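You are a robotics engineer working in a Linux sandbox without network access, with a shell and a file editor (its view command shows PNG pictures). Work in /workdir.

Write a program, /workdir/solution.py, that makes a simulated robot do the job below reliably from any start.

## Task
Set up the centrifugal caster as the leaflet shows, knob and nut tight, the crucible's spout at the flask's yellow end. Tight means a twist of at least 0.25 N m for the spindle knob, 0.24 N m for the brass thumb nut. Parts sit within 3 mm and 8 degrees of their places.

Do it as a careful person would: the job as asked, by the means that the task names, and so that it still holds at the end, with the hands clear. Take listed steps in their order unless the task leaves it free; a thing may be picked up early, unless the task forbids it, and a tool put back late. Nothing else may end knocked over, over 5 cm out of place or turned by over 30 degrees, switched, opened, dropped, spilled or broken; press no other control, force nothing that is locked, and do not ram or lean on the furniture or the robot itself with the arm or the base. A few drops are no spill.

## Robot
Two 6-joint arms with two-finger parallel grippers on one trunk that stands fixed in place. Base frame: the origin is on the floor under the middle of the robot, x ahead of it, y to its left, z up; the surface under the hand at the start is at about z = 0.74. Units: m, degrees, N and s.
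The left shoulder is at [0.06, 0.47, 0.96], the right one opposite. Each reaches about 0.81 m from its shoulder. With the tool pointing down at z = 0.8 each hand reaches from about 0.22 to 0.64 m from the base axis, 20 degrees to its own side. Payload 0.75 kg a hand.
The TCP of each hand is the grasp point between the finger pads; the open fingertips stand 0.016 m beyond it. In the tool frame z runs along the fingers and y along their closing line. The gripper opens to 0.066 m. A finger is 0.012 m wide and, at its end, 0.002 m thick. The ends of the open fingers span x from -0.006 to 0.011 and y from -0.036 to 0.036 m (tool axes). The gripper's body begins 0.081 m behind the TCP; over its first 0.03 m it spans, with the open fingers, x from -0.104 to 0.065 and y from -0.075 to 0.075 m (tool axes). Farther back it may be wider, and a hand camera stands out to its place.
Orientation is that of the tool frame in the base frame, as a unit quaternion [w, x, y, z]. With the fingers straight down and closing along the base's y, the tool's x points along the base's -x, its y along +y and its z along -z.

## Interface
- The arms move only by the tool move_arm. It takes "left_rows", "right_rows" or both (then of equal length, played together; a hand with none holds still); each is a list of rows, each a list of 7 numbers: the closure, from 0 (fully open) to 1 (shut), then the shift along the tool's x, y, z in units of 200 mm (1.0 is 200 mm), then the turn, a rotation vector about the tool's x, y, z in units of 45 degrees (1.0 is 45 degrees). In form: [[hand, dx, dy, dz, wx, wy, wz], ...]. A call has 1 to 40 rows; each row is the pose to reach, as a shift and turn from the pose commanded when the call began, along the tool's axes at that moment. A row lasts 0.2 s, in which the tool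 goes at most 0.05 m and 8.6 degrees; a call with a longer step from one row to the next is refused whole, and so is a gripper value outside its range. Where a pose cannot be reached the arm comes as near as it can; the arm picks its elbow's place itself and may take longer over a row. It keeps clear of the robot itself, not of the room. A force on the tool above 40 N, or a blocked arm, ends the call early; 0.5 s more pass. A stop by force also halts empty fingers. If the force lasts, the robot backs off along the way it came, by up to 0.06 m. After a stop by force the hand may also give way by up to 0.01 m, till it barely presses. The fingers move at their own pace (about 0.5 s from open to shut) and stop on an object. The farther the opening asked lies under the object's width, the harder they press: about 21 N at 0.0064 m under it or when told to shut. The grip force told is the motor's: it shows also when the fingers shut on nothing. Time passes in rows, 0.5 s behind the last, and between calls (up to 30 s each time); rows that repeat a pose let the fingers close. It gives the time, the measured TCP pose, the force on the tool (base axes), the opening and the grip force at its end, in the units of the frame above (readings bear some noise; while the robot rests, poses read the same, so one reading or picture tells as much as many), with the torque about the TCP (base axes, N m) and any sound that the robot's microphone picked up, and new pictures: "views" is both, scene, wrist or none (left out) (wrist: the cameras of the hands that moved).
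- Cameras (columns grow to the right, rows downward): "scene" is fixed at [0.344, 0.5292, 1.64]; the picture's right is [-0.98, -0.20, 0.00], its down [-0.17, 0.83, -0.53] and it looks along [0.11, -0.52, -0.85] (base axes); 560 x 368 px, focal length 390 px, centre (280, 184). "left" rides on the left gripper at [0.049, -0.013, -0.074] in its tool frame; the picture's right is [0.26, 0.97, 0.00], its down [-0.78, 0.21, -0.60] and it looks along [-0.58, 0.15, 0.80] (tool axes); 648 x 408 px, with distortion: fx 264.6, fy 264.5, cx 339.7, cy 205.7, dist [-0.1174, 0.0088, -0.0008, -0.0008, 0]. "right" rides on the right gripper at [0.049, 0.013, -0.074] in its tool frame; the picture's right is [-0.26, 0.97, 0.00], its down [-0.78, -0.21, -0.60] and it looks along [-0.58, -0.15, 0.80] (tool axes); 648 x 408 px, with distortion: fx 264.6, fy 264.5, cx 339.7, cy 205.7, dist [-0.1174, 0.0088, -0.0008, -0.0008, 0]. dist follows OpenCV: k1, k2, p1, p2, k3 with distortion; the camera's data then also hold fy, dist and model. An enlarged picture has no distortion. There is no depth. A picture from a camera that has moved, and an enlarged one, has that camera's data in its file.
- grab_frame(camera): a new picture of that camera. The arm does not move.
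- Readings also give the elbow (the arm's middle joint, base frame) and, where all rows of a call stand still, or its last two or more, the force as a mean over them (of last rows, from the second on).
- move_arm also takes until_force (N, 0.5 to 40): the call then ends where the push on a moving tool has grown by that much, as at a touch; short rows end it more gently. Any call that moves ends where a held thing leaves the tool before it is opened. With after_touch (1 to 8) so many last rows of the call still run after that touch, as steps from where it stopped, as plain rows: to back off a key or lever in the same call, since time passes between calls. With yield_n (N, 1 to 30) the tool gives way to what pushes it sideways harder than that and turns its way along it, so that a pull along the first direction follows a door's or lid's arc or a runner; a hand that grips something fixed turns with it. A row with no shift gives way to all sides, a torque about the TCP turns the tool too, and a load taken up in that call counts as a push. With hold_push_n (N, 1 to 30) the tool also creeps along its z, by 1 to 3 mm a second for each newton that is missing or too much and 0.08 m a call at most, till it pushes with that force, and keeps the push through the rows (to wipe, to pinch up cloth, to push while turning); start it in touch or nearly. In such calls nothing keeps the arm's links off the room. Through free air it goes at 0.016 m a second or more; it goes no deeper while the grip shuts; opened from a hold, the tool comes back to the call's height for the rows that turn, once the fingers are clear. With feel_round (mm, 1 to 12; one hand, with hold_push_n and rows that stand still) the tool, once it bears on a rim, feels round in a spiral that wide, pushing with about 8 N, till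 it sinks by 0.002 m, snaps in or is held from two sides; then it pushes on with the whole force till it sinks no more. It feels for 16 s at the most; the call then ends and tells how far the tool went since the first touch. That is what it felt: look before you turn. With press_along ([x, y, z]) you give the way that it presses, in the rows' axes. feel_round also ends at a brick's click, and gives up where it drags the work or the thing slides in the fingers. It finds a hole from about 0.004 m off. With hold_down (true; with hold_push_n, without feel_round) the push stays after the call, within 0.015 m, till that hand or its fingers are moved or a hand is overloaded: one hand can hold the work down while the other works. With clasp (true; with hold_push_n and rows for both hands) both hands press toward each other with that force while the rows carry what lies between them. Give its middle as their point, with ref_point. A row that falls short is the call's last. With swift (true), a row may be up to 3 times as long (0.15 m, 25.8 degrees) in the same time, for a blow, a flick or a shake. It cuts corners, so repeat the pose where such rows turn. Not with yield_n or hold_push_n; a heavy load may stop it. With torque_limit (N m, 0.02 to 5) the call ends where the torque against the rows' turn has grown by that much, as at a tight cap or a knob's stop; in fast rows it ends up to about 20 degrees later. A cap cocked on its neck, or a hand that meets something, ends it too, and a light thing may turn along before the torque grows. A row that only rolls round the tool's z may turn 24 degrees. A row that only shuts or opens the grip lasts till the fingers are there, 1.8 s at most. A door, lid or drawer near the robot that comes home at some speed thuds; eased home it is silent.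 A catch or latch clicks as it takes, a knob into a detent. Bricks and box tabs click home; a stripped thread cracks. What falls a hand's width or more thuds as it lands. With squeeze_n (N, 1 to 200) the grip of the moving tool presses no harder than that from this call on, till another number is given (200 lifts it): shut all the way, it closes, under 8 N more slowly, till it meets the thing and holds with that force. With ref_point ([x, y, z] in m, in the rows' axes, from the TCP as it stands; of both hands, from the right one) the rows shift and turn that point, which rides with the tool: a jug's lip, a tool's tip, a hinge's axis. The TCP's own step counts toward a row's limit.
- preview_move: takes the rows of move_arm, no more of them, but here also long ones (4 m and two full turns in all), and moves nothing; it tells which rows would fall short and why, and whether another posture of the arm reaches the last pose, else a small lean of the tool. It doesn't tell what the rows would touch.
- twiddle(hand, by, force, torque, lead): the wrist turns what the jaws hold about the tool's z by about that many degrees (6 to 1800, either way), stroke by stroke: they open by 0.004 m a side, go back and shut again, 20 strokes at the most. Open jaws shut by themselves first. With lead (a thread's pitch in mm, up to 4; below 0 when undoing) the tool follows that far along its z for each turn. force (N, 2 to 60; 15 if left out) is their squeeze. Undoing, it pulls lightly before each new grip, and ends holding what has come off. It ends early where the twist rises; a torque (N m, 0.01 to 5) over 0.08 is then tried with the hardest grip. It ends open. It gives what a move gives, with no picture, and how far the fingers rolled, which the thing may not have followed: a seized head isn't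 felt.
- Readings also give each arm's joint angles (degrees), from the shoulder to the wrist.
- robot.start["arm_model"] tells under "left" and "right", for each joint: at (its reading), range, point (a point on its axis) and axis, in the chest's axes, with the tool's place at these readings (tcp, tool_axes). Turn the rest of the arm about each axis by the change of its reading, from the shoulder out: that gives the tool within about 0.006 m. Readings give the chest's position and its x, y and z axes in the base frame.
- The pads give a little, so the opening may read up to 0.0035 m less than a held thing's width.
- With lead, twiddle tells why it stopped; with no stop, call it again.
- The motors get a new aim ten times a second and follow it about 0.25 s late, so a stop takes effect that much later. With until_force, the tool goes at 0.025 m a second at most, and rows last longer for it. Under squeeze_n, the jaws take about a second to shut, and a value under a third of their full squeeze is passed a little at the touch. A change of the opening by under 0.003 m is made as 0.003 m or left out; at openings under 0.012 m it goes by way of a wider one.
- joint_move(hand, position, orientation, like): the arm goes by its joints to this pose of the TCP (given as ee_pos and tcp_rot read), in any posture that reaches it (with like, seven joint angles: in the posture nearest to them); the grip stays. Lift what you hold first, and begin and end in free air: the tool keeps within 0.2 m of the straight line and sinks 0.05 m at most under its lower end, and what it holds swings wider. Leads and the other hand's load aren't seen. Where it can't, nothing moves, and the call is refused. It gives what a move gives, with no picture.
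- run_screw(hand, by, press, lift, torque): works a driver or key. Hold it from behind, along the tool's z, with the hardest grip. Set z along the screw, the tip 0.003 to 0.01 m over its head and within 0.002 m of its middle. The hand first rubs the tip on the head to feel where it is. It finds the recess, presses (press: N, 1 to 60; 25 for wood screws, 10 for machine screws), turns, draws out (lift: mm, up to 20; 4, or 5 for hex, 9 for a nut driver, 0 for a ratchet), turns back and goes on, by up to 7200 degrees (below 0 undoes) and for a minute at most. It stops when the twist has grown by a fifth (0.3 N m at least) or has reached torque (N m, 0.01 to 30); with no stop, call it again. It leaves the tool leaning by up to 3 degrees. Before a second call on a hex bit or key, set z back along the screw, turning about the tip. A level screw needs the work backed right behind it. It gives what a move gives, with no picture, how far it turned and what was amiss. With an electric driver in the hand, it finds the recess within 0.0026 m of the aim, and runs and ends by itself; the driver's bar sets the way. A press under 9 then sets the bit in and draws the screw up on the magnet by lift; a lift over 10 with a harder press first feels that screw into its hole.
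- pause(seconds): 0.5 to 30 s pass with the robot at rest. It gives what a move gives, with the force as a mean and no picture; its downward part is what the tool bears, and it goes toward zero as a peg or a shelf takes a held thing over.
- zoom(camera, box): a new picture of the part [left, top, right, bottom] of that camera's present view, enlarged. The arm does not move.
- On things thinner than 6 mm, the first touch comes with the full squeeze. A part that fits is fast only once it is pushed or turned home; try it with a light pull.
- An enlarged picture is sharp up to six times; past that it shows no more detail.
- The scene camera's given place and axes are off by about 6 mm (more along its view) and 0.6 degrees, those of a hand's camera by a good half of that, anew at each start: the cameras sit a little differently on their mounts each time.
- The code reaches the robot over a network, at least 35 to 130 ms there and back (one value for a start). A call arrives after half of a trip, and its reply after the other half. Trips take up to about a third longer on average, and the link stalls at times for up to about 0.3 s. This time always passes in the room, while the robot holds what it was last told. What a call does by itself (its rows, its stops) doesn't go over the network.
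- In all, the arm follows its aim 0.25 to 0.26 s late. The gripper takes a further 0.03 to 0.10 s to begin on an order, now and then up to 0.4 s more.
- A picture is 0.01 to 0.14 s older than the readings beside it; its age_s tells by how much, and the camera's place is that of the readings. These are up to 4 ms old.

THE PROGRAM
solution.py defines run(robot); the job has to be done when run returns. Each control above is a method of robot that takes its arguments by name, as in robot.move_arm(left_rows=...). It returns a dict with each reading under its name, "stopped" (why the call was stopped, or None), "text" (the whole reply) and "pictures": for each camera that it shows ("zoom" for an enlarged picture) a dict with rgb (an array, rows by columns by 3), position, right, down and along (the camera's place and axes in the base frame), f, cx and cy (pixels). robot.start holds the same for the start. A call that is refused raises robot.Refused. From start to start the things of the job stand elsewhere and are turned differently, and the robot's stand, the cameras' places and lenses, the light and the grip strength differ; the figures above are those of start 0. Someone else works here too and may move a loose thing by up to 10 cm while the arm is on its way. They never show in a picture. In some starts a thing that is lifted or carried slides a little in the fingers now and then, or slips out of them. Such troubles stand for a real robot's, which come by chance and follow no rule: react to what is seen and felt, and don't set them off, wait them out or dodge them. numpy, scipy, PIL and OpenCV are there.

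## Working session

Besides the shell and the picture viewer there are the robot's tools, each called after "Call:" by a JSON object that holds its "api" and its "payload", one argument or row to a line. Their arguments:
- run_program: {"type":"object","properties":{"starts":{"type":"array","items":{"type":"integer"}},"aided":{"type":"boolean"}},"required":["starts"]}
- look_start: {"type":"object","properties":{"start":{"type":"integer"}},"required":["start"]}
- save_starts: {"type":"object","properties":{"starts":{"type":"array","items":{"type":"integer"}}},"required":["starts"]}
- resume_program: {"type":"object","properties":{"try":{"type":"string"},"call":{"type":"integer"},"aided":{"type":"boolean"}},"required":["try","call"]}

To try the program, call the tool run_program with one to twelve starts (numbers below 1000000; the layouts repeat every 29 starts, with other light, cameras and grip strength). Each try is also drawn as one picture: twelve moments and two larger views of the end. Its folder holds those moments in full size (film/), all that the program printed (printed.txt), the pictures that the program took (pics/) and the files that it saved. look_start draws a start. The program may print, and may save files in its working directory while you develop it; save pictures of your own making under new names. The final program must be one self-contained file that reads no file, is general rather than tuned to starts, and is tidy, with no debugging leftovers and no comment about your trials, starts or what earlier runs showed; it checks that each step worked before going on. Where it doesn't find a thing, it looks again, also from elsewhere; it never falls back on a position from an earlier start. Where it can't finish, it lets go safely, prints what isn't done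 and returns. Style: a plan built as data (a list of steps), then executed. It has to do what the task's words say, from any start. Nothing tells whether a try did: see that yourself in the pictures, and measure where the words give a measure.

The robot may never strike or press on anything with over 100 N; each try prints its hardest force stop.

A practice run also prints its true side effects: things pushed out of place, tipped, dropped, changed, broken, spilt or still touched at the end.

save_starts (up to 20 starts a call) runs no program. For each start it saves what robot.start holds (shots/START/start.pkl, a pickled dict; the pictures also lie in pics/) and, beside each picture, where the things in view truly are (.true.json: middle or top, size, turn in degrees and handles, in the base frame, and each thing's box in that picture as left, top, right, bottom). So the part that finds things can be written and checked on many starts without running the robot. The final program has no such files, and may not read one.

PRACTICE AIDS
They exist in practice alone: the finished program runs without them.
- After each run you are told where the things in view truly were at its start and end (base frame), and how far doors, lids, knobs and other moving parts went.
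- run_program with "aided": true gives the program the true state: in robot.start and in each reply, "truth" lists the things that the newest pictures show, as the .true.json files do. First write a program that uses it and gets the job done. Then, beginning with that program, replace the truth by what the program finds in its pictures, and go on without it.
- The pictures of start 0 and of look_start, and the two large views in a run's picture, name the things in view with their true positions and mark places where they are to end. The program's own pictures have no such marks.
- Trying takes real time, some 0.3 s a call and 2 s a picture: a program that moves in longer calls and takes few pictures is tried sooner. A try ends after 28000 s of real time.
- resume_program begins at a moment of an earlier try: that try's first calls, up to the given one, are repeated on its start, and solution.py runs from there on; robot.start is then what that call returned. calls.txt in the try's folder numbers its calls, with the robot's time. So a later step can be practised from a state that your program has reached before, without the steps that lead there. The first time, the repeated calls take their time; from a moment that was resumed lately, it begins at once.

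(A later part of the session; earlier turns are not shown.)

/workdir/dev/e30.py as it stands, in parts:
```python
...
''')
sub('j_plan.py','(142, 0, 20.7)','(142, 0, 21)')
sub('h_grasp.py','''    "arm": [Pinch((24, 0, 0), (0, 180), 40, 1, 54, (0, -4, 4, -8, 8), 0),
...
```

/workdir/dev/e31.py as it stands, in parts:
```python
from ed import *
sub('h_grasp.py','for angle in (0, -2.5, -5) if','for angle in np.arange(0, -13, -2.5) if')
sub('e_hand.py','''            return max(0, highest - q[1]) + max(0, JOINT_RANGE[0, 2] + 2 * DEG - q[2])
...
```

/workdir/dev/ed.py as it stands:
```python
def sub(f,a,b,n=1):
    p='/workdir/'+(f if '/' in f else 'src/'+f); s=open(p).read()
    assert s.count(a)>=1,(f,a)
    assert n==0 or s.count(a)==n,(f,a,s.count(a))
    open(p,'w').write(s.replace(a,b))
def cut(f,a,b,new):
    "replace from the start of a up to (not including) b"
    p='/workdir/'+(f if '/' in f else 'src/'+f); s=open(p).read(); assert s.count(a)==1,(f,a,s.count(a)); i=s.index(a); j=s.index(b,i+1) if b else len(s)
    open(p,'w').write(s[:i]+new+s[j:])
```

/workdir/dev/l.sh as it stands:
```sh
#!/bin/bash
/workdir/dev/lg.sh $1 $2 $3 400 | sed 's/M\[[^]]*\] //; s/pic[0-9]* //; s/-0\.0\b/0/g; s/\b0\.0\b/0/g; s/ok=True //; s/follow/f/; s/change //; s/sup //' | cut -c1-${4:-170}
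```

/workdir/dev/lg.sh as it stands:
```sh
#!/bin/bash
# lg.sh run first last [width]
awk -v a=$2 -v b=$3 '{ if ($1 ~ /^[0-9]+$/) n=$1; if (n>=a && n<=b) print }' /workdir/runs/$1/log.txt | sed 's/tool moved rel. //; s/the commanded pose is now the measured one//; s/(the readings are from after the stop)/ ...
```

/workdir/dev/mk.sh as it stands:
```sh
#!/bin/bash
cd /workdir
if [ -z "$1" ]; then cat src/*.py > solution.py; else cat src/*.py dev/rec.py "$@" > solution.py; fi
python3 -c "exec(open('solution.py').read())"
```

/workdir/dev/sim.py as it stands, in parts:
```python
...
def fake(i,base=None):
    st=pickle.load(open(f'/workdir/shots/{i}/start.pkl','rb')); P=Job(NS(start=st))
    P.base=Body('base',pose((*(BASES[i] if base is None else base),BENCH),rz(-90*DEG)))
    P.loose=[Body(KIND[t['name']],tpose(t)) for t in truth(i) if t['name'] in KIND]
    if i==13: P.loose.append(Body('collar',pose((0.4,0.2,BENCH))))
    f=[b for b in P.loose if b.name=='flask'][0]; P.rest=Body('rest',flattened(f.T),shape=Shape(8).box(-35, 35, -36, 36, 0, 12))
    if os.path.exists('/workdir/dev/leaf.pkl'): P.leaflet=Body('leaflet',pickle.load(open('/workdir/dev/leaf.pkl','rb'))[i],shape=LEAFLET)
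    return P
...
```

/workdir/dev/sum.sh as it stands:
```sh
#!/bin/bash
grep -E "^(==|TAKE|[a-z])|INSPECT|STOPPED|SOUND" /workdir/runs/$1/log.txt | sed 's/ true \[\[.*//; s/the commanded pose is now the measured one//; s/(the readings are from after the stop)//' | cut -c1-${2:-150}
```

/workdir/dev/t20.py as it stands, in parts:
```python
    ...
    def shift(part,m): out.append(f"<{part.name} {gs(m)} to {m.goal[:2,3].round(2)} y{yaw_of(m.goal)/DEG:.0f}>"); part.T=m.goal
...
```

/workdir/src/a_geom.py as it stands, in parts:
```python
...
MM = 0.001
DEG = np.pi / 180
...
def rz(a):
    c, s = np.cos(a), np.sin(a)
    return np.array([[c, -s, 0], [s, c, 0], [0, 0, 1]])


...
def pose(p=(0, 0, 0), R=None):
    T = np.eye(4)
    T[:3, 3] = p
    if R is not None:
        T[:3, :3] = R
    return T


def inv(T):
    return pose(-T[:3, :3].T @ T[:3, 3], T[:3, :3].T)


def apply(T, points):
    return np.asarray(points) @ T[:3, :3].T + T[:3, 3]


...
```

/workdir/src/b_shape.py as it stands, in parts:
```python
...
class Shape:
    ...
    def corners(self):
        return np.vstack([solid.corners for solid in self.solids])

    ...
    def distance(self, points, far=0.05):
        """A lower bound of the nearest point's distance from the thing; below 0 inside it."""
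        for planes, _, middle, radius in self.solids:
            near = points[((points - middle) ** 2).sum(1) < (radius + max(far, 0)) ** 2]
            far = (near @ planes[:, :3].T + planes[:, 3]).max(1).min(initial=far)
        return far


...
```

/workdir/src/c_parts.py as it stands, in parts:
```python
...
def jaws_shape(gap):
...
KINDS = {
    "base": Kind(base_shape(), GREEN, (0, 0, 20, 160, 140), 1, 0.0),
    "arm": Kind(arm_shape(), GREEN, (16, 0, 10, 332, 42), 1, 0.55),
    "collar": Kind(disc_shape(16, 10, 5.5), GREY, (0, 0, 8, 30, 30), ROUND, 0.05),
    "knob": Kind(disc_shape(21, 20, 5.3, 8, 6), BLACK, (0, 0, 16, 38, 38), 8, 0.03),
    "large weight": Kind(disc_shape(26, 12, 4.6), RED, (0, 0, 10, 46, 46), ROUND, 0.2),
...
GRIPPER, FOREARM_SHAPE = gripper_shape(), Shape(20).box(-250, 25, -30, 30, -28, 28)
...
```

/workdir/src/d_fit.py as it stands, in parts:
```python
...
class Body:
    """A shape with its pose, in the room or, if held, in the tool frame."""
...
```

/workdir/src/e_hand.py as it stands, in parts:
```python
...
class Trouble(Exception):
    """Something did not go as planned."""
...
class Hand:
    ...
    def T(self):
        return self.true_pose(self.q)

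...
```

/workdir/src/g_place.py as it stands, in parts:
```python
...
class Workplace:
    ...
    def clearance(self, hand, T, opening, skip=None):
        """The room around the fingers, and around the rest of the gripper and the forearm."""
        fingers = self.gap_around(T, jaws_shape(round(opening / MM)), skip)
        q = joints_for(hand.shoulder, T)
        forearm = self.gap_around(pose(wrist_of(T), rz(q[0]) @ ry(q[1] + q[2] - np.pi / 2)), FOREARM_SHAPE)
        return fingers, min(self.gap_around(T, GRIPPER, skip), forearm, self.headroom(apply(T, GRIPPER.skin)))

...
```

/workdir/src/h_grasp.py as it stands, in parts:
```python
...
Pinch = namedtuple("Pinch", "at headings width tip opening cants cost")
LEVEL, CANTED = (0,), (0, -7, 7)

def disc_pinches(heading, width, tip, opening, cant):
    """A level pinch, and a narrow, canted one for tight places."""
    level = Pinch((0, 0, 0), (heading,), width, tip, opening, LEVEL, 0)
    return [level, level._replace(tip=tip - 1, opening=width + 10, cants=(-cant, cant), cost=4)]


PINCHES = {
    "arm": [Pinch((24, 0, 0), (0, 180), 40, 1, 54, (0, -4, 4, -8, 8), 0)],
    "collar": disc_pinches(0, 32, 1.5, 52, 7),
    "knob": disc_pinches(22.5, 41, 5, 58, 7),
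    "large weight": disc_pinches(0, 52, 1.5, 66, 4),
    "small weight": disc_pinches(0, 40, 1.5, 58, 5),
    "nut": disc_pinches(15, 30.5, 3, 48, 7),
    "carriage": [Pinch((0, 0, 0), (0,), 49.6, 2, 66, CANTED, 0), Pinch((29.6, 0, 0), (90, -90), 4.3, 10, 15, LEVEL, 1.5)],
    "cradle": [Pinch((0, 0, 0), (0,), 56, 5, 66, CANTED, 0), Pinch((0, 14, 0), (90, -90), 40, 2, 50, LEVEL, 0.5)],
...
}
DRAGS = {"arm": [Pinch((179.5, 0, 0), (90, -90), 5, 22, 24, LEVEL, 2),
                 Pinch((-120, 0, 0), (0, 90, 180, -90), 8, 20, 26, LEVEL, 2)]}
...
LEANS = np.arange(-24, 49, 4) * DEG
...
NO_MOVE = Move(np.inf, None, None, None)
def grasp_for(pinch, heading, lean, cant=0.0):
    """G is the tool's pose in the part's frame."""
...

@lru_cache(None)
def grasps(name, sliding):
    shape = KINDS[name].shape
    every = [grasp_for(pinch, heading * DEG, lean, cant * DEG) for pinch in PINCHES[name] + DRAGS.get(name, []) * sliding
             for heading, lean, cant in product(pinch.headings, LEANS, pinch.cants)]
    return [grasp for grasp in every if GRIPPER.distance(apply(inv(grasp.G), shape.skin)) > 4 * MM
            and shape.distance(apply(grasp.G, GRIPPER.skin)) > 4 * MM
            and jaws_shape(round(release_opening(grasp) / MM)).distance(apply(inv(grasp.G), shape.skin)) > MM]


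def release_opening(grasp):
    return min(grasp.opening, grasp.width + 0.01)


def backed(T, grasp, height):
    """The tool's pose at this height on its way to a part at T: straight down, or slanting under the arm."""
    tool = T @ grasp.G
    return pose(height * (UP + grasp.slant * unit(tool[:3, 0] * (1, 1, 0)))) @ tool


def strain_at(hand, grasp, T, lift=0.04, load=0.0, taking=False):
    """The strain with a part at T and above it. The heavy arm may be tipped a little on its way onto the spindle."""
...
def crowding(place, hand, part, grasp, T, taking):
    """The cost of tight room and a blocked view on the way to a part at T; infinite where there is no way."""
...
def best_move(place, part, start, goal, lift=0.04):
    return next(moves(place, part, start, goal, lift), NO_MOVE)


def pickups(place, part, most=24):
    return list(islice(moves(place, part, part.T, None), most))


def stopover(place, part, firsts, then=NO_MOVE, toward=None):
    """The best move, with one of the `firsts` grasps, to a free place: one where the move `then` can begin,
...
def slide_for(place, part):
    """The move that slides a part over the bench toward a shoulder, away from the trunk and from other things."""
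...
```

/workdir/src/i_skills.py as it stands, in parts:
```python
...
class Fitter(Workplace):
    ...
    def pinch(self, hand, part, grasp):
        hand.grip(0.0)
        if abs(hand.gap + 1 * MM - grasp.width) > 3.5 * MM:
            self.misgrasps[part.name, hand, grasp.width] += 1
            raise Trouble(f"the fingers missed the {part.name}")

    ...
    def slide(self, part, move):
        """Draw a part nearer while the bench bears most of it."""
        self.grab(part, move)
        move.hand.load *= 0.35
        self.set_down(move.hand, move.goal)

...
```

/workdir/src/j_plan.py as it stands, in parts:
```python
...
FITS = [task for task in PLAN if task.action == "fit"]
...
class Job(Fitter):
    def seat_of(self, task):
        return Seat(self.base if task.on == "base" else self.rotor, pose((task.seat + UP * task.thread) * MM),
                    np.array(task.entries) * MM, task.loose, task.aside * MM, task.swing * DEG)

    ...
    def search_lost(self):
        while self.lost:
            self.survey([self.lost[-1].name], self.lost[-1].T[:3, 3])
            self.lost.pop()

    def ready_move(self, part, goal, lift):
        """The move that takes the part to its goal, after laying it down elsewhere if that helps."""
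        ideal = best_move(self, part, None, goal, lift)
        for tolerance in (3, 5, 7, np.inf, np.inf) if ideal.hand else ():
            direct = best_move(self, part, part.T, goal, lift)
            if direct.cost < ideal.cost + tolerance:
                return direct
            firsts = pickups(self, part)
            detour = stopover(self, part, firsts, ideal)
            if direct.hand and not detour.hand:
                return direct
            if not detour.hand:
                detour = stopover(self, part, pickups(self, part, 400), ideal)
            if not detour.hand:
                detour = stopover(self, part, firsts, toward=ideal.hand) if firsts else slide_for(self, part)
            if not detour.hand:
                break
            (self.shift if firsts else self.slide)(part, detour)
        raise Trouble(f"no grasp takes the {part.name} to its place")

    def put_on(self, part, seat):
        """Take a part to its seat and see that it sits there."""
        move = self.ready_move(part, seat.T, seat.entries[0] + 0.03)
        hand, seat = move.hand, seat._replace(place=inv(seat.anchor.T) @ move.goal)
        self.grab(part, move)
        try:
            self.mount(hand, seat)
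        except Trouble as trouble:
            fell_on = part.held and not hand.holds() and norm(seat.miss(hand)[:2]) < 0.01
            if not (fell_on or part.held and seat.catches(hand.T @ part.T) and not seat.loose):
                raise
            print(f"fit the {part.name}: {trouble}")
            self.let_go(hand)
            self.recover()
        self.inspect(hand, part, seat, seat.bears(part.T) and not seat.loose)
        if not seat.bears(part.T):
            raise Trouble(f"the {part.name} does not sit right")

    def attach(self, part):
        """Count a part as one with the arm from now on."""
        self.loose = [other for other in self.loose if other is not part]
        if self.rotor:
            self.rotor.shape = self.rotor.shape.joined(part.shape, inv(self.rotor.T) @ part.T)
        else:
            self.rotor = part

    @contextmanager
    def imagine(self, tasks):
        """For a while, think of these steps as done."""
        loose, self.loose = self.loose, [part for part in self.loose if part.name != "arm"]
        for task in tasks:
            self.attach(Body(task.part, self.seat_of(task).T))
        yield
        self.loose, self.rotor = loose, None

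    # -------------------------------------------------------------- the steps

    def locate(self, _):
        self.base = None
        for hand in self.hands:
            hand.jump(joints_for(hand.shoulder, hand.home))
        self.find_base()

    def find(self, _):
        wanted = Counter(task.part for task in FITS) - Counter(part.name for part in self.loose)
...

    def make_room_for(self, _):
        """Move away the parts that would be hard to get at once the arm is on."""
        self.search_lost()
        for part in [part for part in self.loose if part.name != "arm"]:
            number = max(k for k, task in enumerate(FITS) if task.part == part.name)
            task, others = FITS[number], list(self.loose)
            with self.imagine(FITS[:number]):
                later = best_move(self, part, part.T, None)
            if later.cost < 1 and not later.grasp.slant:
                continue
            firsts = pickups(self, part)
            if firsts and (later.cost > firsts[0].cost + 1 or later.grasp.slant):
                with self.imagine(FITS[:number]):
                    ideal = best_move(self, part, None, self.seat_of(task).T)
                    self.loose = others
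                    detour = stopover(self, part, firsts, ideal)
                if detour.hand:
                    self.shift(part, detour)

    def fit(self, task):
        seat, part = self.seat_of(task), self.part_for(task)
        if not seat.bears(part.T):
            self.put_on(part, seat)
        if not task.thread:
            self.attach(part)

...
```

View /workdir/dev/a.png

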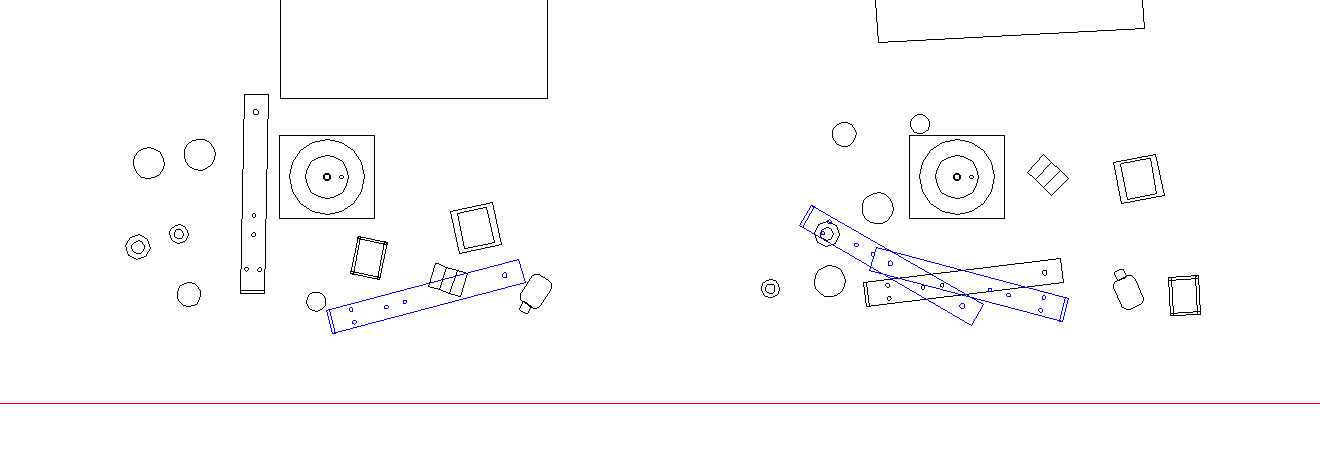

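```bash
cd /workdir/dev && grep -H "TAKE collar" ../runs/*start17/log.txt ../runs/*start13/log.txt ../runs/*start42/log.txt | cut -c1-150; cat > t54.py <<'EOF'
from t20 import *
P=fake(17); P.loose=[b for b in P.loose if b.name!='large weight']
part=[b for b in P.loose if b.name=='collar'][0]
for h in P.hands:
 for op,tip in ((42,.5),(42,1.5),(38,1.5)):
  for cant in (-14,-7,0,7,14):
   o=[]
   for lean in (20,24,28,32,36,40,44,48):
    out=[]
    for yaw in np.arange(-110,110,2.5):
        g=grasp_for(PINCHES['collar'][0]._replace(opening=op,tip=tip),0,lean*DEG,cant*DEG)
        A=pose(part.T[:3,3],rz(yaw*DEG)); s=strain_at(h,g,A,0.04,0.05,True)
        if s<np.inf and crowding(P,h,part,g,A,True)<np.inf: out.append(yaw)
    if out: o.append(f'l{lean}:{out[0]}..{out[-1]}')
   if o: print(h.side,op,tip,cant,*o)
h=P.hands[0]
for lean in (28,32,36,40):
  for yaw in range(-50,20,10):
    g=grasp_for(PINCHES['collar'][0],0,lean*DEG)._replace(opening=.042)
    A=pose(part.T[:3,3],rz(yaw*DEG)); s=strain_at(h,g,A,0.04,0.05,True)
    if s<np.inf: print(lean,yaw,round(s,1),np.round(np.array(P.clearance(h,backed(A,g,.001),g.opening,part))*1e3))
EOF
python3 t54.py
```

```text
../runs/026_start42/log.txt:TAKE collar l cost 1.8 w32 lean 40 cant 0 slant 0 at (623.1 101.4 740.0) to (560.0 375.0 740.0)
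../runs/026_start42/log.txt:TAKE collar l cost 0.3 w32 lean 20 cant 0 slant 0 at (560.2 377.0 740.0) to (515.9 69.9 814.0)
../runs/031_start42/log.txt:TAKE collar l cost 1.2 w32 lean 28 cant -7 slant 0 at (625.3 106.5 740.0) to (420.0 -50.0 740.0)
../runs/031_start42/log.txt:TAKE collar l cost 0.2 w32 lean 20 cant -0 slant 0 at (421.4 -50.0 740.0) to (518.4 72.3 814.0)
left 42 0.5 -14 l28:-27.5..2.5 l32:-37.5..2.5 l36:-45.0..-17.5 l40:-50.0..-25.0 l44:-52.5..-32.5 l48:-55.0..-40.0
left 42 0.5 -7 l32:-37.5..-32.5
left 42 1.5 -14 l28:-27.5..5.0 l32:-37.5..2.5 l36:-45.0..-17.5 l40:-50.0..-25.0 l44:-55.0..-30.0 l48:-57.5..-40.0
left 42 1.5 -7 l28:-27.5..-27.5 l32:-42.5..-32.5 l36:-45.0..-40.0 l40:-45.0..-45.0 l44:-45.0..-45.0
left 38 1.5 -14 l28:-27.5..2.5 l32:-37.5..2.5 l36:-45.0..-15.0 l40:-50.0..-17.5 l44:-52.5..-30.0 l48:-57.5..-40.0
left 38 1.5 -7 l28:-27.5..-20.0 l32:-42.5..-30.0 l36:-52.5..-37.5 l40:-55.0..-42.5 l44:-50.0..-45.0 l48:-47.5..-45.0
32 -50 0.9 [-3. 13.]
32 -40 0.5 [-5.  6.]
32 -30 0.4 [-8.  1.]
32 -20 0.6 [-9.  1.]
32 -10 1.0 [-9. -3.]
36 -50 0.5 [-3. 13.]
36 -40 0.4 [-7.  5.]
36 -30 0.4 [-9. -3.]
36 -20 0.4 [-11.  -3.]
36 -10 0.6 [-12.  -5.]
40 -50 0.7 [-3. 10.]
40 -40 0.9 [-9.  4.]
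40 -30 1.0 [-13.  -4.]
40 -20 0.9 [-14.  -5.]
40 -10 0.7 [-14.  -6.]
40 0 1.0 [-14. -17.]grep: ../runs/*start17/log.txt: No such file or directory
```

```bash
cd /workdir && cat > /tmp/e6.py <<'EOF'
import sys; sys.path.insert(0,'/workdir/dev')
from ed import *
cut('h_grasp.py','\n\ndef disc_pinches','    "carriage"','''PINCHES = {
    "arm": [Pinch((24, 0, 0), (0, 180), 40, 1, 54, (0, -4, 4, -8, 8), 0)],
    "collar": [Pinch((0, 0, 0), (0,), 32, 1.5, 52, LEVEL, 0)],
    "knob": [Pinch((0, 0, 0), (22.5,), 41, 5, 58, LEVEL, 0)],
    "large weight": [Pinch((0, 0, 0), (0,), 52, 1.5, 66, LEVEL, 0)],
    "small weight": [Pinch((0, 0, 0), (0,), 40, 1.5, 58, LEVEL, 0)],
    "nut": [Pinch((0, 0, 0), (15,), 30.5, 3, 48, LEVEL, 0)],
''')
cut('h_grasp.py','DRAGS = {','PAD = ','''# For sliding alone: the arm by its end plate or its rod, a disc with the shut fingertips in its hole.
DRAGS = {name: [Pinch((0.8, 0, 0), (0,), 0, KINDS[name].shape.corners[:, 2].max() / MM - 3.5, 0, CANTED, 2)]
         for name in ("collar", "knob", "large weight", "small weight", "nut")}
DRAGS["arm"] = [Pinch((179.5, 0, 0), (90, -90), 5, 22, 24, LEVEL, 2),
                Pinch((-120, 0, 0), (0, 90, 180, -90), 8, 20, 26, LEVEL, 2)]
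''')
cut('h_grasp.py','@lru_cache(None)\ndef grasps','def release_opening','''@lru_cache(None)
def grasps(name, sliding):
    def clear(grasp):
        skin, jaws = apply(inv(grasp.G), shape.skin), jaws_shape(round(release_opening(grasp) / MM))
        return min(GRIPPER.distance(skin), shape.distance(apply(grasp.G, GRIPPER.skin))) > 4 * MM \\
            and (jaws.distance(skin) > MM or not grasp.width)

    shape, pinches = KINDS[name].shape, PINCHES[name] + DRAGS.get(name, []) * sliding
    return list(filter(clear, (grasp_for(pinch, heading * DEG, lean, cant * DEG) for pinch in pinches
                               for heading, lean, cant in product(pinch.headings, LEANS, pinch.cants)
                               if pinch.width or lean > 22 * DEG)))


''')
cut('j_plan.py','    def ready_move(','    def put_on(','''    def ready_move(self, part, goal, lift):
        """The move that takes the part to its goal, after laying it down elsewhere if that helps."""
        ideal = best_move(self, part, None, goal, lift)
        for tolerance in (3, 5, 7, np.inf, np.inf) if ideal.hand else ():
            self.draw_out(part)
            direct = best_move(self, part, part.T, goal, lift)
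            if direct.cost < ideal.cost + tolerance:
                return direct
            detour = stopover(self, part, pickups(self, part), ideal)
            if not detour.hand and direct.cost > ideal.cost + 7:
                detour = stopover(self, part, pickups(self, part, 400), ideal)
                detour = detour if detour.hand else self.cleared_stopover(part, ideal)
            if direct.hand and not detour.hand:
                return direct
            detour = detour if detour.hand else stopover(self, part, pickups(self, part), toward=ideal.hand)
            if detour.hand:
                self.shift(part, detour)
        raise Trouble(f"no grasp takes the {part.name} to its place")

    def draw_out(self, part):
        """Slide a part that cannot be picked up to a better place."""
        move = NO_MOVE if pickups(self, part, 1) else slide_for(self, part)
        if move.hand:
            self.slide(part, move)

    def cleared_stopover(self, part, then):
        """A stopover that is made free by laying the parts there aside."""
        others = [other for other in self.loose if other is not part and other.name not in ("arm", "flask")]
        firsts = pickups(self, part, 400)
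        with self.imagine(without=others):
            wanted = stopover(self, part, firsts, then)
        if not wanted.hand:
            return wanted
        kept_free = Body(part.name, wanted.goal)
        for other in others:
            if part.shape.distance(apply(inv(wanted.goal) @ other.T, other.shape.skin)) < 0.025:
                self.obstacles.append(kept_free)
                aside = stopover(self, other, pickups(self, other))
                self.obstacles.pop()
                if aside.hand:
                    self.shift(other, aside)
        return stopover(self, part, pickups(self, part, 400), then)

''')
cut('j_plan.py','    @contextmanager','    # -------------------------------------------------------------- the steps','''    @contextmanager
    def imagine(self, tasks=(), without=()):
        """For a while, think of these steps, from the first on, as done and of these parts as gone."""
        loose, rotor = self.loose, self.rotor
        self.loose = [part for part in loose if part not in without]
        for task in tasks:
            self.attach(Body(task.part, self.seat_of(task).T))
        yield
        self.loose, self.rotor = loose, rotor

''')
cut('j_plan.py','    def make_room_for(','    def fit(self','''    def make_room_for(self, _):
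        """Move away the parts that would be hard to get at once the arm is on."""
        self.search_lost()
        arm = [part for part in self.loose if part.name == "arm"]
        for part in [part for part in self.loose if part not in arm]:
            number = max(k for k, task in enumerate(FITS) if task.part == part.name)
            with self.imagine(FITS[:number], arm):
                later = best_move(self, part, part.T, None)
            if later.cost < 1 and not later.grasp.slant:
                continue
            self.draw_out(part)
            firsts = pickups(self, part)
            if firsts and (later.cost > firsts[0].cost + 1 or later.grasp.slant):
                with self.imagine(FITS[:number]):
                    detour = stopover(self, part, firsts, best_move(self, part, None, self.seat_of(FITS[number]).T))
                if detour.hand:
                    self.shift(part, detour)

''')
sub('j_plan.py','''                self.obstacles.append(kept_free)
                aside = stopover(self, other, pickups(self, other))
''','''                firsts = pickups(self, other)
                self.obstacles.append(kept_free)
                aside = stopover(self, other, firsts)
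''')
EOF
python3 /tmp/e6.py && dev/mk.sh dev/full.py && cd dev && sed -i 's/pose((0.4,0.2,BENCH))/pose((0.613,0.086,BENCH))/' sim.py && (python3 t20.py 11 13 6 > /tmp/a.txt & python3 t20.py 17 10 19 > /tmp/b.txt; wait; cat /tmp/a.txt /tmp/b.txt | cut -c1-520)
```

```text
11 [0.555 0.005] | <collar l-0.2 w32 l8 to [0.4  0.02] y150> <crucible r0.1 w38 l-0 to [ 0.54 -0.33] y-150> <cradle r0.3 w56 l4 to [ 0.46 -0.15] y-90> <arm l6.7 w40 l32 to [ 0.36 -0.18] y105> arm r5.5 w40 l40 c-4; [l l40 82] crucible r3.6 w38 l24 c-7; 16s
13 [0.505 0.055] <carriage r1.8 w50 l12 to [ 0.4  -0.15] y150> <collar l2.2 w32 l44 to [0.54 0.35] y165> | <cradle r1.2 w40 l28 to [ 0.36 -0.05] y90> 18s
6 [0.455 0.055] | slide <arm l54.3 w40 l8 to [0.55 0.19] y118> <arm l3.7 w40 l-8 to [0.28 0.12] y-105> 16s
17 [0.555 0.055] slide <collar l63.3 w0 l32 to [0.64 0.19] y-167> <collar l1.1 w32 l24 to [0.58 0.3 ] y165> <large weight l0.3 w52 l8 to [0.5  0.35] y-30> <cradle r1.0 w40 l12 to [ 0.46 -0.18] y60> | <arm l3.8 w40 l16 to [0.42 0.15] y45> arm l5.0 w40 l40 c4; carriage r4.1 w4 l32; crucible r5.1 w53 l40; <flask r1.9 w50 l8 to [ 0.55 -0.25] y-169> 21s
10 [0.605 0.055] <small weight l0.3 w40 l20 to [0.6  0.27] y-60> | slide <arm r48.3 w40 l16 to [ 0.42 -0.1 ] y172> <arm r7.7 w40 l24 to [0.46 0.07] y-105> arm l14.0 w40 l43 c8; [l l40 75] cradle r12.8 w56 l36 c-7; carriage r5.4 w4 l48; <crucible r1.6 w38 l8 to [ 0.44 -0.28] y180> crucible r7.2 w53 l48; <flask r3.7 w50 l8 to [ 0.46 -0.25] y120> flask r7.0 w50 l40 c-8; 17s
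19 [0.605 0.005] <small weight l0.9 w40 l24 to [0.48 0.02] y120> <carriage r2.6 w50 l4 to [ 0.42 -0.23] y-120> | arm r17.0 w40 l47 c-8; [l l48 52] <cradle r1.5 w56 l20 to [ 0.64 -0.3 ] y180> cradle r5.4 w56 l-24 c7; carriage r3.8 w4 l36; crucible r5.8 w53 l32; <flask r2.5 w50 l-8 c8 to [ 0.53 -0.22] y-168> flask r4.5 w50 l24 c-8; 12s
```

```bash
cd /workdir && sed -i 's/LAST=99/LAST=5/' dev/full.py && dev/mk.sh dev/full.py
```

```text
(no output)
```

Call:
{"api": "run_program", "payload": {
  "starts": [46,17,40,11,42,13],
  "aided": true
}}

```text
start 46: the program ran to its end; ended at 436 s after 255 calls; force stops 0; side effects: none; picture: runs/032_start46/film.png
truly, at the start (base frame, m): caster arm middle [0.379, 0.044, 0.773], turned 97.0 degrees; spindle collar middle [0.643, 0.117, 0.745], turned -166.0 degrees; large counterweight middle [0.503, 0.187, 0.746], turned -50.0 degrees; large counterweight middle [0.382, 0.267, 0.746], turned -87.0 degrees; small counterweight middle [0.626, 0.243, 0.746], turned 32.0 degrees; crucible carriage middle [0.357, -0.324, 0.748], turned -177.0 degrees; crucible middle [0.368, -0.228, 0.758], turned 25.0 degrees; flask cradle middle [0.558, -0.096, 0.752], turned 136.0 degrees; plaster flask middle [0.552, -0.248, 0.771], turned -79.0 degrees; spindle knob middle [0.461, 0.272, 0.75], turned -92.0 degrees; brass thumb nut middle [0.369, 0.366, 0.747], turned 148.0 degrees; flask rest middle [0.552, -0.248, 0.746], turned -79.0 degrees; pink wax ring middle [0.4, -0.415, 0.765], turned 0.0 degrees; pink wax ring middle [0.45, -0.415, 0.765], turned 0.0 degrees; pink wax ring middle [0.5, -0.415, 0.765], turned 0.0 degrees; green wax ring middle [0.4, -0.465, 0.764], turned 0.0 degrees
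truly, at the end (base frame, m): caster arm middle [0.555, 0.038, 0.835], turned -90.0 degrees; spindle collar middle [0.556, 0.054, 0.819], turned 168.0 degrees; large counterweight middle [0.45, 0.184, 0.746], turned -79.0 degrees; large counterweight middle [0.382, 0.267, 0.746], turned -87.0 degrees; small counterweight middle [0.626, 0.243, 0.746], turned 32.0 degrees; crucible carriage middle [0.357, -0.324, 0.748], turned -177.0 degrees; crucible middle [0.368, -0.228, 0.758], turned 25.0 degrees; flask cradle middle [0.48, -0.14, 0.752], turned 179.0 degrees; plaster flask middle [0.552, -0.248, 0.771], turned -79.0 degrees; spindle knob middle [0.461, 0.272, 0.75], turned -92.0 degrees; brass thumb nut middle [0.369, 0.366, 0.747], turned 148.0 degrees; green wax ring middle [0.4, -0.465, 0.764], turned 0.0 degrees; pink wax ring middle [0.4, -0.415, 0.765], turned 0.0 degrees; pink wax ring middle [0.4, -0.515, 0.765], turned 0.0 degrees; pink wax ring middle [0.45, -0.415, 0.765], turned 0.0 degrees; blue wax ring middle [0.45, -0.465, 0.764], turned 0.0 degrees
[72] make room for arm: the left arm stopped: stopped in row 3 (left hand): the held thing left the tool; the comm
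[123] make room for arm: the right arm stopped: stopped in row 5 (right hand): the held thing left the tool; the co
steps 5/16 calls 255 pics 105 t=436 real 614 cpu 57

start 17: the program ran to its end; ended at 378 s after 218 calls; force stops 0; side effects: none; picture: runs/032_start17/film.png
truly, at the start (base frame, m): caster arm middle [0.379, 0.044, 0.773], turned 97.0 degrees; spindle collar middle [0.643, 0.117, 0.745], turned -166.0 degrees; large counterweight middle [0.503, 0.187, 0.746], turned -50.0 degrees; large counterweight middle [0.381, 0.267, 0.746], turned -87.0 degrees; small counterweight middle [0.626, 0.243, 0.746], turned 32.0 degrees; crucible carriage middle [0.357, -0.324, 0.748], turned -177.0 degrees; crucible middle [0.368, -0.228, 0.758], turned 25.0 degrees; flask cradle middle [0.558, -0.096, 0.752], turned 136.0 degrees; plaster flask middle [0.552, -0.248, 0.771], turned -79.0 degrees; spindle knob middle [0.46, 0.272, 0.75], turned -92.0 degrees; brass thumb nut middle [0.369, 0.366, 0.747], turned 148.0 degrees; flask rest middle [0.552, -0.248, 0.746], turned -79.0 degrees; pink wax ring middle [0.4, -0.415, 0.765], turned 0.0 degrees; pink wax ring middle [0.45, -0.415, 0.765], turned 0.0 degrees; pink wax ring middle [0.5, -0.415, 0.765], turned 0.0 degrees
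truly, at the end (base frame, m): caster arm middle [0.555, 0.039, 0.835], turned -89.0 degrees; spindle collar middle [0.554, 0.055, 0.819], turned -178.0 degrees; large counterweight middle [0.446, 0.185, 0.746], turned -47.0 degrees; large counterweight middle [0.381, 0.267, 0.746], turned -87.0 degrees; small counterweight middle [0.626, 0.243, 0.746], turned 32.0 degrees; crucible carriage middle [0.357, -0.324, 0.748], turned -177.0 degrees; crucible middle [0.368, -0.228, 0.758], turned 25.0 degrees; flask cradle middle [0.481, -0.142, 0.752], turned 179.0 degrees; plaster flask middle [0.552, -0.248, 0.771], turned -79.0 degrees; spindle knob middle [0.46, 0.272, 0.75], turned -92.0 degrees; brass thumb nut middle [0.369, 0.366, 0.747], turned 148.0 degrees; green wax ring middle [0.4, -0.465, 0.764], turned 0.0 degrees; pink wax ring middle [0.4, -0.415, 0.765], turned 0.0 degrees; pink wax ring middle [0.4, -0.515, 0.765], turned 0.0 degrees; blue wax ring middle [0.45, -0.465, 0.764], turned 0.0 degrees; pink wax ring middle [0.45, -0.415, 0.765], turned 0.0 degrees
steps 5/16 calls 218 pics 94 t=378 real 562 cpu 44

start 40: the program ran to its end; ended at 410 s after 231 calls; force stops 0; side effects: none; picture: runs/032_start40/film.png
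truly, at the start (base frame, m): caster arm middle [0.527, 0.126, 0.773], turned 179.0 degrees; spindle collar middle [0.347, 0.023, 0.745], turned 158.0 degrees; large counterweight middle [0.592, 0.217, 0.746], turned -108.0 degrees; large counterweight middle [0.578, 0.302, 0.746], turned -26.0 degrees; small counterweight middle [0.359, 0.235, 0.746], turned -93.0 degrees; crucible carriage middle [0.42, -0.065, 0.748], turned -12.0 degrees; crucible middle [0.359, -0.34, 0.758], turned 147.0 degrees; flask cradle middle [0.383, -0.197, 0.752], turned 162.0 degrees; plaster flask middle [0.47, -0.243, 0.771], turned -78.0 degrees; spindle knob middle [0.438, 0.32, 0.75], turned 84.0 degrees; brass thumb nut middle [0.46, 0.253, 0.747], turned 143.0 degrees; flask rest middle [0.47, -0.242, 0.746], turned -78.0 degrees; knurled nut middle [0.575, 0.665, 0.748], turned -90.0 degrees; upper die half middle [0.625, 0.75, 0.748], turned 0.0 degrees; knurled nut middle [0.665, 0.665, 0.748], turned -90.0 degrees; pink wax ring middle [0.4, -0.465, 0.765], turned 0.0 degrees
truly, at the end (base frame, m): caster arm middle [0.555, -0.011, 0.835], turned -90.0 degrees; spindle collar middle [0.555, 0.006, 0.819], turned 179.0 degrees; large counterweight middle [0.592, 0.217, 0.746], turned -108.0 degrees; large counterweight middle [0.578, 0.302, 0.746], turned -26.0 degrees; small counterweight middle [0.359, 0.235, 0.746], turned -93.0 degrees; crucible carriage middle [0.456, -0.14, 0.748], turned 90.0 degrees; crucible middle [0.435, -0.031, 0.758], turned 90.0 degrees; flask cradle middle [0.579, -0.263, 0.752], turned -180.0 degrees; plaster flask middle [0.47, -0.243, 0.771], turned -78.0 degrees; spindle knob middle [0.438, 0.32, 0.75], turned 84.0 degrees;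 brass thumb nut middle [0.46, 0.253, 0.747], turned 143.0 degrees; pink wax ring middle [0.4, -0.465, 0.765], turned 0.0 degrees; green wax ring middle [0.4, -0.515, 0.764], turned 0.0 degrees; pink wax ring middle [0.45, -0.465, 0.765], turned 0.0 degrees; blue wax ring middle [0.45, -0.515, 0.764], turned 0.0 degrees; green wax ring middle [0.45, -0.565, 0.764], turned 0.0 degrees
steps 5/16 calls 231 pics 98 t=410 real 570 cpu 45

start 11: the program ran to its end; ended at 398 s after 231 calls; force stops 0; side effects: none; picture: runs/032_start11/film.png
truly, at the start (base frame, m): caster arm middle [0.527, 0.126, 0.773], turned 179.0 degrees; spindle collar middle [0.347, 0.023, 0.745], turned 157.0 degrees; large counterweight middle [0.592, 0.217, 0.746], turned -108.0 degrees; large counterweight middle [0.578, 0.302, 0.746], turned -26.0 degrees; small counterweight middle [0.359, 0.235, 0.746], turned -93.0 degrees; crucible carriage middle [0.42, -0.065, 0.748], turned -12.0 degrees; crucible middle [0.359, -0.34, 0.758], turned 147.0 degrees; flask cradle middle [0.383, -0.197, 0.752], turned 162.0 degrees; plaster flask middle [0.47, -0.243, 0.771], turned -78.0 degrees; spindle knob middle [0.438, 0.32, 0.75], turned 84.0 degrees; brass thumb nut middle [0.46, 0.252, 0.747], turned 143.0 degrees; flask rest middle [0.47, -0.242, 0.746], turned -78.0 degrees; pink wax ring middle [0.4, -0.465, 0.765], turned 0.0 degrees; knurled nut middle [0.575, 0.665, 0.748], turned -90.0 degrees; pink wax ring middle [0.45, -0.465, 0.765], turned 0.0 degrees; pink wax ring middle [0.5, -0.465, 0.765], turned 0.0 degrees
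truly, at the end (base frame, m): caster arm middle [0.555, -0.011, 0.835], turned -90.0 degrees; spindle collar middle [0.556, 0.005, 0.819], turned 179.0 degrees; large counterweight middle [0.592, 0.217, 0.746], turned -108.0 degrees; large counterweight middle [0.578, 0.302, 0.746], turned -26.0 degrees; small counterweight middle [0.359, 0.235, 0.746], turned -93.0 degrees; crucible carriage middle [0.458, -0.139, 0.748], turned 90.0 degrees; crucible middle [0.436, -0.048, 0.758], turned -90.0 degrees; flask cradle middle [0.579, -0.263, 0.752], turned -180.0 degrees; plaster flask middle [0.47, -0.243, 0.771], turned -78.0 degrees; spindle knob middle [0.438, 0.32, 0.75], turned 84.0 degrees; brass thumb nut middle [0.46, 0.252, 0.747], turned 143.0 degrees; pink wax ring middle [0.4, -0.465, 0.765], turned 0.0 degrees; green wax ring middle [0.4, -0.515, 0.764], turned 0.0 degrees; pink wax ring middle [0.45, -0.465, 0.765], turned 0.0 degrees; pink wax ring middle [0.4, -0.565, 0.765], turned 0.0 degrees; blue wax ring middle [0.45, -0.515, 0.764], turned 0.0 degrees
steps 5/16 calls 231 pics 97 t=398 real 569 cpu 46

start 42: the program ran to its end; ended at 260 s after 148 calls; force stops 0; side effects: none; picture: runs/032_start42/film.png
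truly, at the start (base frame, m): caster arm middle [0.328, 0.098, 0.773], turned 88.0 degrees; spindle collar middle [0.613, 0.086, 0.745], turned 174.0 degrees; large counterweight middle [0.456, 0.256, 0.746], turned -30.0 degrees; large counterweight middle [0.544, 0.26, 0.746], turned 35.0 degrees; small counterweight middle [0.637, 0.252, 0.746], turned -66.0 degrees; crucible carriage middle [0.511, -0.089, 0.748], turned -103.0 degrees; crucible middle [0.311, -0.162, 0.758], turned 74.0 degrees; flask cradle middle [0.643, -0.137, 0.752], turned 145.0 degrees; plaster flask middle [0.47, -0.245, 0.771], turned -110.0 degrees; spindle knob middle [0.422, 0.359, 0.75], turned -73.0 degrees; brass thumb nut middle [0.35, 0.341, 0.747], turned -49.0 degrees; flask rest middle [0.47, -0.245, 0.746], turned -110.0 degrees
truly, at the end (base frame, m): caster arm middle [0.506, 0.039, 0.835], turned -90.0 degrees; spindle collar middle [0.505, 0.056, 0.819], turned -87.0 degrees; large counterweight middle [0.456, 0.256, 0.746], turned -30.0 degrees; large counterweight middle [0.544, 0.26, 0.746], turned 35.0 degrees; small counterweight middle [0.637, 0.252, 0.746], turned -66.0 degrees; crucible carriage middle [0.406, -0.138, 0.748], turned 148.0 degrees; crucible middle [0.311, -0.162, 0.758], turned 74.0 degrees; flask cradle middle [0.643, -0.137, 0.752], turned 145.0 degrees; plaster flask middle [0.47, -0.245, 0.771], turned -110.0 degrees; spindle knob middle [0.422, 0.359, 0.75], turned -73.0 degrees; brass thumb nut middle [0.35, 0.341, 0.747], turned -49.0 degrees; green wax ring middle [0.35, -0.465, 0.764], turned 0.0 degrees; pink wax ring middle [0.35, -0.415, 0.765], turned 0.0 degrees; pink wax ring middle [0.35, -0.515, 0.765], turned 0.0 degrees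; blue wax ring middle [0.4, -0.465, 0.764], turned 0.0 degrees; pink wax ring middle [0.4, -0.415, 0.765], turned 0.0 degrees
steps 5/16 calls 148 pics 68 t=260 real 372 cpu 34

start 13: the program ran to its end; ended at 280 s after 147 calls; force stops 0; side effects: none; picture: runs/032_start13/film.png
truly, at the start (base frame, m): caster arm middle [0.328, 0.098, 0.773], turned 88.0 degrees; large counterweight middle [0.456, 0.256, 0.746], turned -30.0 degrees; large counterweight middle [0.544, 0.26, 0.746], turned 35.0 degrees; small counterweight middle [0.637, 0.252, 0.746], turned -66.0 degrees; crucible carriage middle [0.511, -0.089, 0.748], turned -103.0 degrees; crucible middle [0.311, -0.162, 0.758], turned 74.0 degrees; flask cradle middle [0.643, -0.137, 0.752], turned 145.0 degrees; plaster flask middle [0.47, -0.245, 0.771], turned -110.0 degrees; spindle knob middle [0.422, 0.359, 0.75], turned -73.0 degrees; brass thumb nut middle [0.35, 0.341, 0.747], turned -49.0 degrees; flask rest middle [0.47, -0.245, 0.746], turned -110.0 degrees; pink wax ring middle [0.35, -0.415, 0.765], turned 0.0 degrees; pink wax ring middle [0.4, -0.415, 0.765], turned 0.0 degrees; green wax ring middle [0.35, -0.465, 0.764], turned 0.0 degrees; blue wax ring middle [0.4, -0.465, 0.764], turned 0.0 degrees
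truly, at the end (base frame, m): caster arm middle [0.505, 0.039, 0.835], turned -90.0 degrees; spindle collar middle [0.506, 0.055, 0.819], turned -92.0 degrees; large counterweight middle [0.456, 0.256, 0.746], turned -30.0 degrees; large counterweight middle [0.544, 0.26, 0.746], turned 35.0 degrees; small counterweight middle [0.637, 0.252, 0.746], turned -66.0 degrees; crucible carriage middle [0.405, -0.139, 0.748], turned 149.0 degrees; crucible middle [0.311, -0.162, 0.758], turned 74.0 degrees; flask cradle middle [0.643, -0.137, 0.752], turned 145.0 degrees; plaster flask middle [0.47, -0.245, 0.771], turned -110.0 degrees; spindle knob middle [0.422, 0.359, 0.75], turned -73.0 degrees; brass thumb nut middle [0.35, 0.341, 0.747], turned -49.0 degrees; green wax ring middle [0.35, -0.465, 0.764], turned 0.0 degrees; pink wax ring middle [0.35, -0.415, 0.765], turned 0.0 degrees; pink wax ring middle [0.35, -0.515, 0.765], turned 0.0 degrees; pink wax ring middle [0.4, -0.415, 0.765], turned 0.0 degrees; blue wax ring middle [0.4, -0.465, 0.764], turned 0.0 degrees
steps 5/16 calls 147 pics 66 t=280 real 388 cpu 33
```

```bash
cd /workdir && dev/sum.sh 032_start46 ; dev/l.sh 032_start46 65 76 200 | cut -c1-200; dev/l.sh 032_start46 118 124 200 | cut -c1-200; grep -A16 "TAKE collar l cost [0-9][0-9]" runs/032_start17/log.txt | cut -c1-170;  grep -h "TAKE \(collar\|arm\)" runs/032_start{13,42,11,40}/log.txt
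```

```text
== DONE locate base: call 18 t=27.5
== DONE find parts: call 61 t=97.4
TAKE large weight l cost 0.2 w52 lean 12 cant 0 slant 0 at (514.9 205.3 740.0) to (460.0 200.0 740.0)
   STOPPED move_arm stopped in row 3 (left hand): the held thing left the tool; 
make room for the arm: the left arm stopped: stopped in row 3 (left hand): the held thing left the tool; 
== RECOVER: call 72 t=120.7
TAKE collar l cost 63.7 w0 lean 32 cant 0 slant 0 at (657.9 140.5 740.0) to (657.9 212.5 740.0)
TAKE collar l cost 0.9 w32 lean 28 cant -0 slant 0 at (658.5 208.3 740.0) to (620.0 350.0 740.0)
TAKE cradle r cost 1.3 w40 lean 16 cant 0 slant 0 at (579.7 -75.7 740.0) to (500.0 -125.0 740.0)
   STOPPED move_arm stopped in row 5 (right hand): the held thing left the tool; 
make room for the arm: the right arm stopped: stopped in row 5 (right hand): the held thing left the tool; 
== RECOVER: call 123 t=201.4
TAKE large weight l cost 0.2 w52 lean 12 cant 0 slant 0 at (512.9 202.7 740.0) to (460.0 200.0 740.0)
TAKE cradle r cost 1.3 w40 lean 16 cant 0 slant 0 at (577.9 -77.0 740.0) to (500.0 -125.0 740.0)
== DONE make room for arm: call 171 t=280.0
TAKE arm l cost 5.5 w40 lean 12 cant 0 slant 0 at (398.5 42.8 740.0) to (380.0 75.0 740.0)
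TAKE arm l cost 5.8 w40 lean 40 cant 4 slant 0 at (380.1 74.9 740.1) to (571.6 75.2 802.0)
  INSPECT arm miss (1.1 -0.0 0.5)(0.1 0.4 0.3) sup 0.90
== DONE fit arm: call 225 t=382.1
TAKE collar l cost 0.7 w32 lean 28 cant -0 slant 0 at (622.8 350.2 740.0) to (571.6 75.2 814.0)
  INSPECT collar miss (0.8 -0.2 0.7)(-0.1 -0.3 0.0) sup 0.94
== DONE fit collar: call 250 t=424.2
== RECOVER: call 250 t=424.2
  65 l large weight 0.99/180 (0.4 0.2 0)(0 0 0)
  66 l f 3 to (514.8 203.4 762.0) miss (-0.3 0.6 0.6)(0 0 0.2) F(-4.5 2.7 0.5) gap 66.1/0.1
  67 l large weight 0.99/180 (0.1 -0.1 0.1)(0 -0.1 0)
  68 l f 2 to (514.8 203.5 758.0) miss (0.9 -0.5 0)(-0.1 -0.3 -0.1) F(1.7 -1.5 -1.0) gap 66.1/0
  69 l grip 0 F(1.3 -0.1 -0.9) gap 51.3/26.6
  70 l f 3 to (515.6 203.1 780.0) miss (-0.2 0.1 -2.7)(0.1 0.3 0) F(3.3 -1.2 -3.1) gap 51.3/26.3
  71 l held large weight 0.90/165 (0.2 0 0.5)(0.1 0 0) at (513.1 204.0 759.1) tilt 0.4 true [[0.502, 0.186, 0.765] y-50.0 t0 z[0.759, 0.771]] [[0.382, 0.267, 0.746] y-87.0 t0 z[0.74, 0.752]]
   STOPPED move_arm stopped in row 3 (left hand): the held thing left the tool; 
  72 l f 1 to (515.3 203.0 777.6) miss (0.3 -0.1 -0.1)(0 -0.1 0) F(-0.9 1.0 -0.8) gap 0/0.1
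make room for the arm: the left arm stopped: stopped in row 3 (left hand): the held thing left the tool; 
== RECOVER: call 72 t=120.7
  73 l grip 12 F(-0.7 -0.5 -0.8) gap 11.9/0
  74 JUMP
  75 l grip 66 F(-0.8 -0.8 0.1) gap 66.1/0
  76 l f 13 to (420.0 230.0 1020.0) miss (-0.6 -1.2 -2.0)(0 0.2 -0.2) F(5.8 -4.8 1.9) gap 66.1/0
TAKE collar l cost 63.7 w0 lean 32 cant 0 slant 0 at (657.9 140.5 740.0) to (657.9 212.5 740.0)
  118 r f 2 to (568.9 -87.4 762.8) miss (1.9 0.3 -0.1)(0.1 -0.3 0.1) F(5.1 3.7 -0.1) gap 49.9/0
  119 r cradle 0.89/268 (-0.1 0.2 -0.3)(0 0 0)
  120 r f 2 to (569.0 -87.5 758.8) miss (-0.8 -1.2 -2.1)(-0.1 0.2 -0.1) F(-0.3 0.4 0.1) gap 49.9/0.1
  121 r f 1 to (569.0 -87.5 758.8) miss (0.4 0.5 0.3)(-0.1 -0.2 0.1) F(2.7 2.1 0.5) gap 49.9/0
  122 r grip 0 F(-3.4 -2.1 0.6) gap 39.4/25.5
   STOPPED move_arm stopped in row 5 (right hand): the held thing left the tool; 
  123 r f 3 to (569.2 -87.1 781.1) miss (-0.3 -0.7 -5.0)(-0.3 0.2 0) F(0.9 1.2 -2.3) gap 0/20.3
make room for the arm: the right arm stopped: stopped in row 5 (right hand): the held thing left the tool; 
== RECOVER: call 123 t=201.4
  124 l grip 54 F(-0.3 -0.8 -1.0) gap 53.9/0.1
TAKE collar l cost 63.8 w0 lean 36 cant 0 slant 0 at (658.0 139.8 740.0) to (658.0 211.8 740.0)
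  55 l grip 0 F(1.7 0.4 0.4) M[-0.03, 0.04, -0.02] gap 0.0/25.1
  56 l follow 19 to (656.6 141.5 823.7) miss (0.2 2.6 -0.0)(0.3 0.0 0.2) F(-0.8 0.5 0.3) M[0.02, 0.14, -0.08] gap 0.0/26.1
  57 l pic39 collar ok=True sup 0.93/108 tool moved rel. (0.8 1.3 0.4)(0.1 -0.2 -0.1)
  58 l follow 4 to (656.1 140.5 787.8) miss (0.8 -1.4 0.7)(0.1 0.0 -0.0) F(-5.1 2.1 0.1) M[-0.04, -0.18, 0.13] gap 0.0/26.0
  59 l pic40 collar ok=True sup 0.90/104 tool moved rel. (0.0 0.3 0.2)(-0.1 -0.1 0.0)
  60 l follow 3 to (656.2 140.2 767.7) miss (1.4 2.1 2.2)(0.3 -0.1 0.3) F(-5.3 2.0 -0.2) M[-0.05, -0.02, 0.01] gap 0.0/25.3
  61 l pic41 collar ok=True sup 0.87/82 tool moved rel. (0.1 0.1 -0.2)(0.0 0.1 -0.0)
  62 l follow 3 to (656.0 140.1 763.8) miss (0.1 -1.1 0.6)(-0.1 -0.2 -0.1) F(2.4 -0.9 -1.0) M[-0.02, -0.01, -0.04] gap 0.0/26.1
  63 l follow 19 to (657.2 212.8 762.3) miss (1.1 -0.8 1.2)(-0.2 -0.4 0.1) F(8.4 -1.9 -0.3) M[0.04, 0.18, -0.13] gap 0.0/26.2
  64 l follow 3 to (658.2 212.0 793.5) miss (-1.4 0.9 -5.9)(0.1 0.3 0.1) F(4.4 -0.6 -1.1) M[0.03, 0.05, -0.03] gap 0.0/25.4
  65 l pic42 collar ok=True sup 0.94/116 tool moved rel. (0.8 2.4 0.9)(-0.1 -0.1 -0.0)
TAKE collar l cost 0.9 w32 lean 28 cant -0 slant 0 at (658.8 208.4 740.0) to (620.0 350.0 740.0)
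  66 l grip 52 F(2.1 -0.7 -1.4) M[0.02, -0.05, 0.04] gap 52.1/0.1
  67 l follow 11 to (657.3 209.0 818.8) miss (-1.6 -0.9 -3.5)(-0.1 0.1 -0.5) F(1.2 -0.5 -1.8) M[0.09, 0.11, -0.02] gap 52.1/0.1
  68 l pic43 collar ok=True sup 0.84/115 tool moved rel. (-0.2 0.3 -0.3)(0.0 0.0 -0.0)
  69 l follow 4 to (657.4 208.7 782.8) miss (0.0 -0.1 0.1)(0.1 0.0 -0.1) F(-7.8 3.4 -1.0) M[-0.09, -0.16, 0.01] gap 52.1/0.1
TAKE collar l cost 2.1 w32 lean 44 cant 0 slant 0 at (625.9 105.2 740.0) to (560.0 375.0 740.0)
TAKE arm l cost 3.3 w40 lean 24 cant 4 slant 0 at (340.2 92.2 740.0) to (519.1 71.2 802.0)
TAKE collar l cost 0.3 w32 lean 20 cant -0 slant 0 at (558.9 376.4 740.0) to (519.1 71.2 814.0)
TAKE collar l cost 2.1 w32 lean 44 cant 0 slant 0 at (625.6 106.1 740.0) to (560.0 375.0 740.0)
TAKE arm l cost 3.3 w40 lean 24 cant 4 slant 0 at (339.7 93.0 740.0) to (518.5 72.0 802.0)
TAKE collar l cost 0.3 w32 lean 20 cant -0 slant 0 at (561.1 375.6 740.0) to (518.5 72.0 814.0)
TAKE collar l cost 0.3 w32 lean 8 cant 0 slant 0 at (351.3 7.6 740.0) to (400.0 50.0 740.0)
TAKE arm l cost 7.7 w40 lean 40 cant 4 slant 0 at (547.7 108.0 740.0) to (360.0 -200.0 740.0)
TAKE arm r cost 5.4 w40 lean 40 cant -4 slant 0 at (361.6 -203.0 740.0) to (560.9 -8.1 802.0)
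TAKE collar r cost 1.3 w32 lean 36 cant 0 slant 0 at (401.4 48.6 740.0) to (560.9 -8.1 814.0)
TAKE collar l cost 0.3 w32 lean 8 cant 0 slant 0 at (352.0 8.4 740.0) to (400.0 50.0 740.0)
TAKE arm l cost 7.3 w40 lean 40 cant 0 slant 0 at (548.6 109.2 740.0) to (380.0 -200.0 740.0)
TAKE arm r cost 5.2 w40 lean 40 cant -4 slant 0 at (381.7 -205.1 740.0) to (560.9 -8.3 802.0)
TAKE collar r cost 1.3 w32 lean 36 cant 0 slant 0 at (399.3 49.4 740.0) to (560.9 -8.3 814.0)
```

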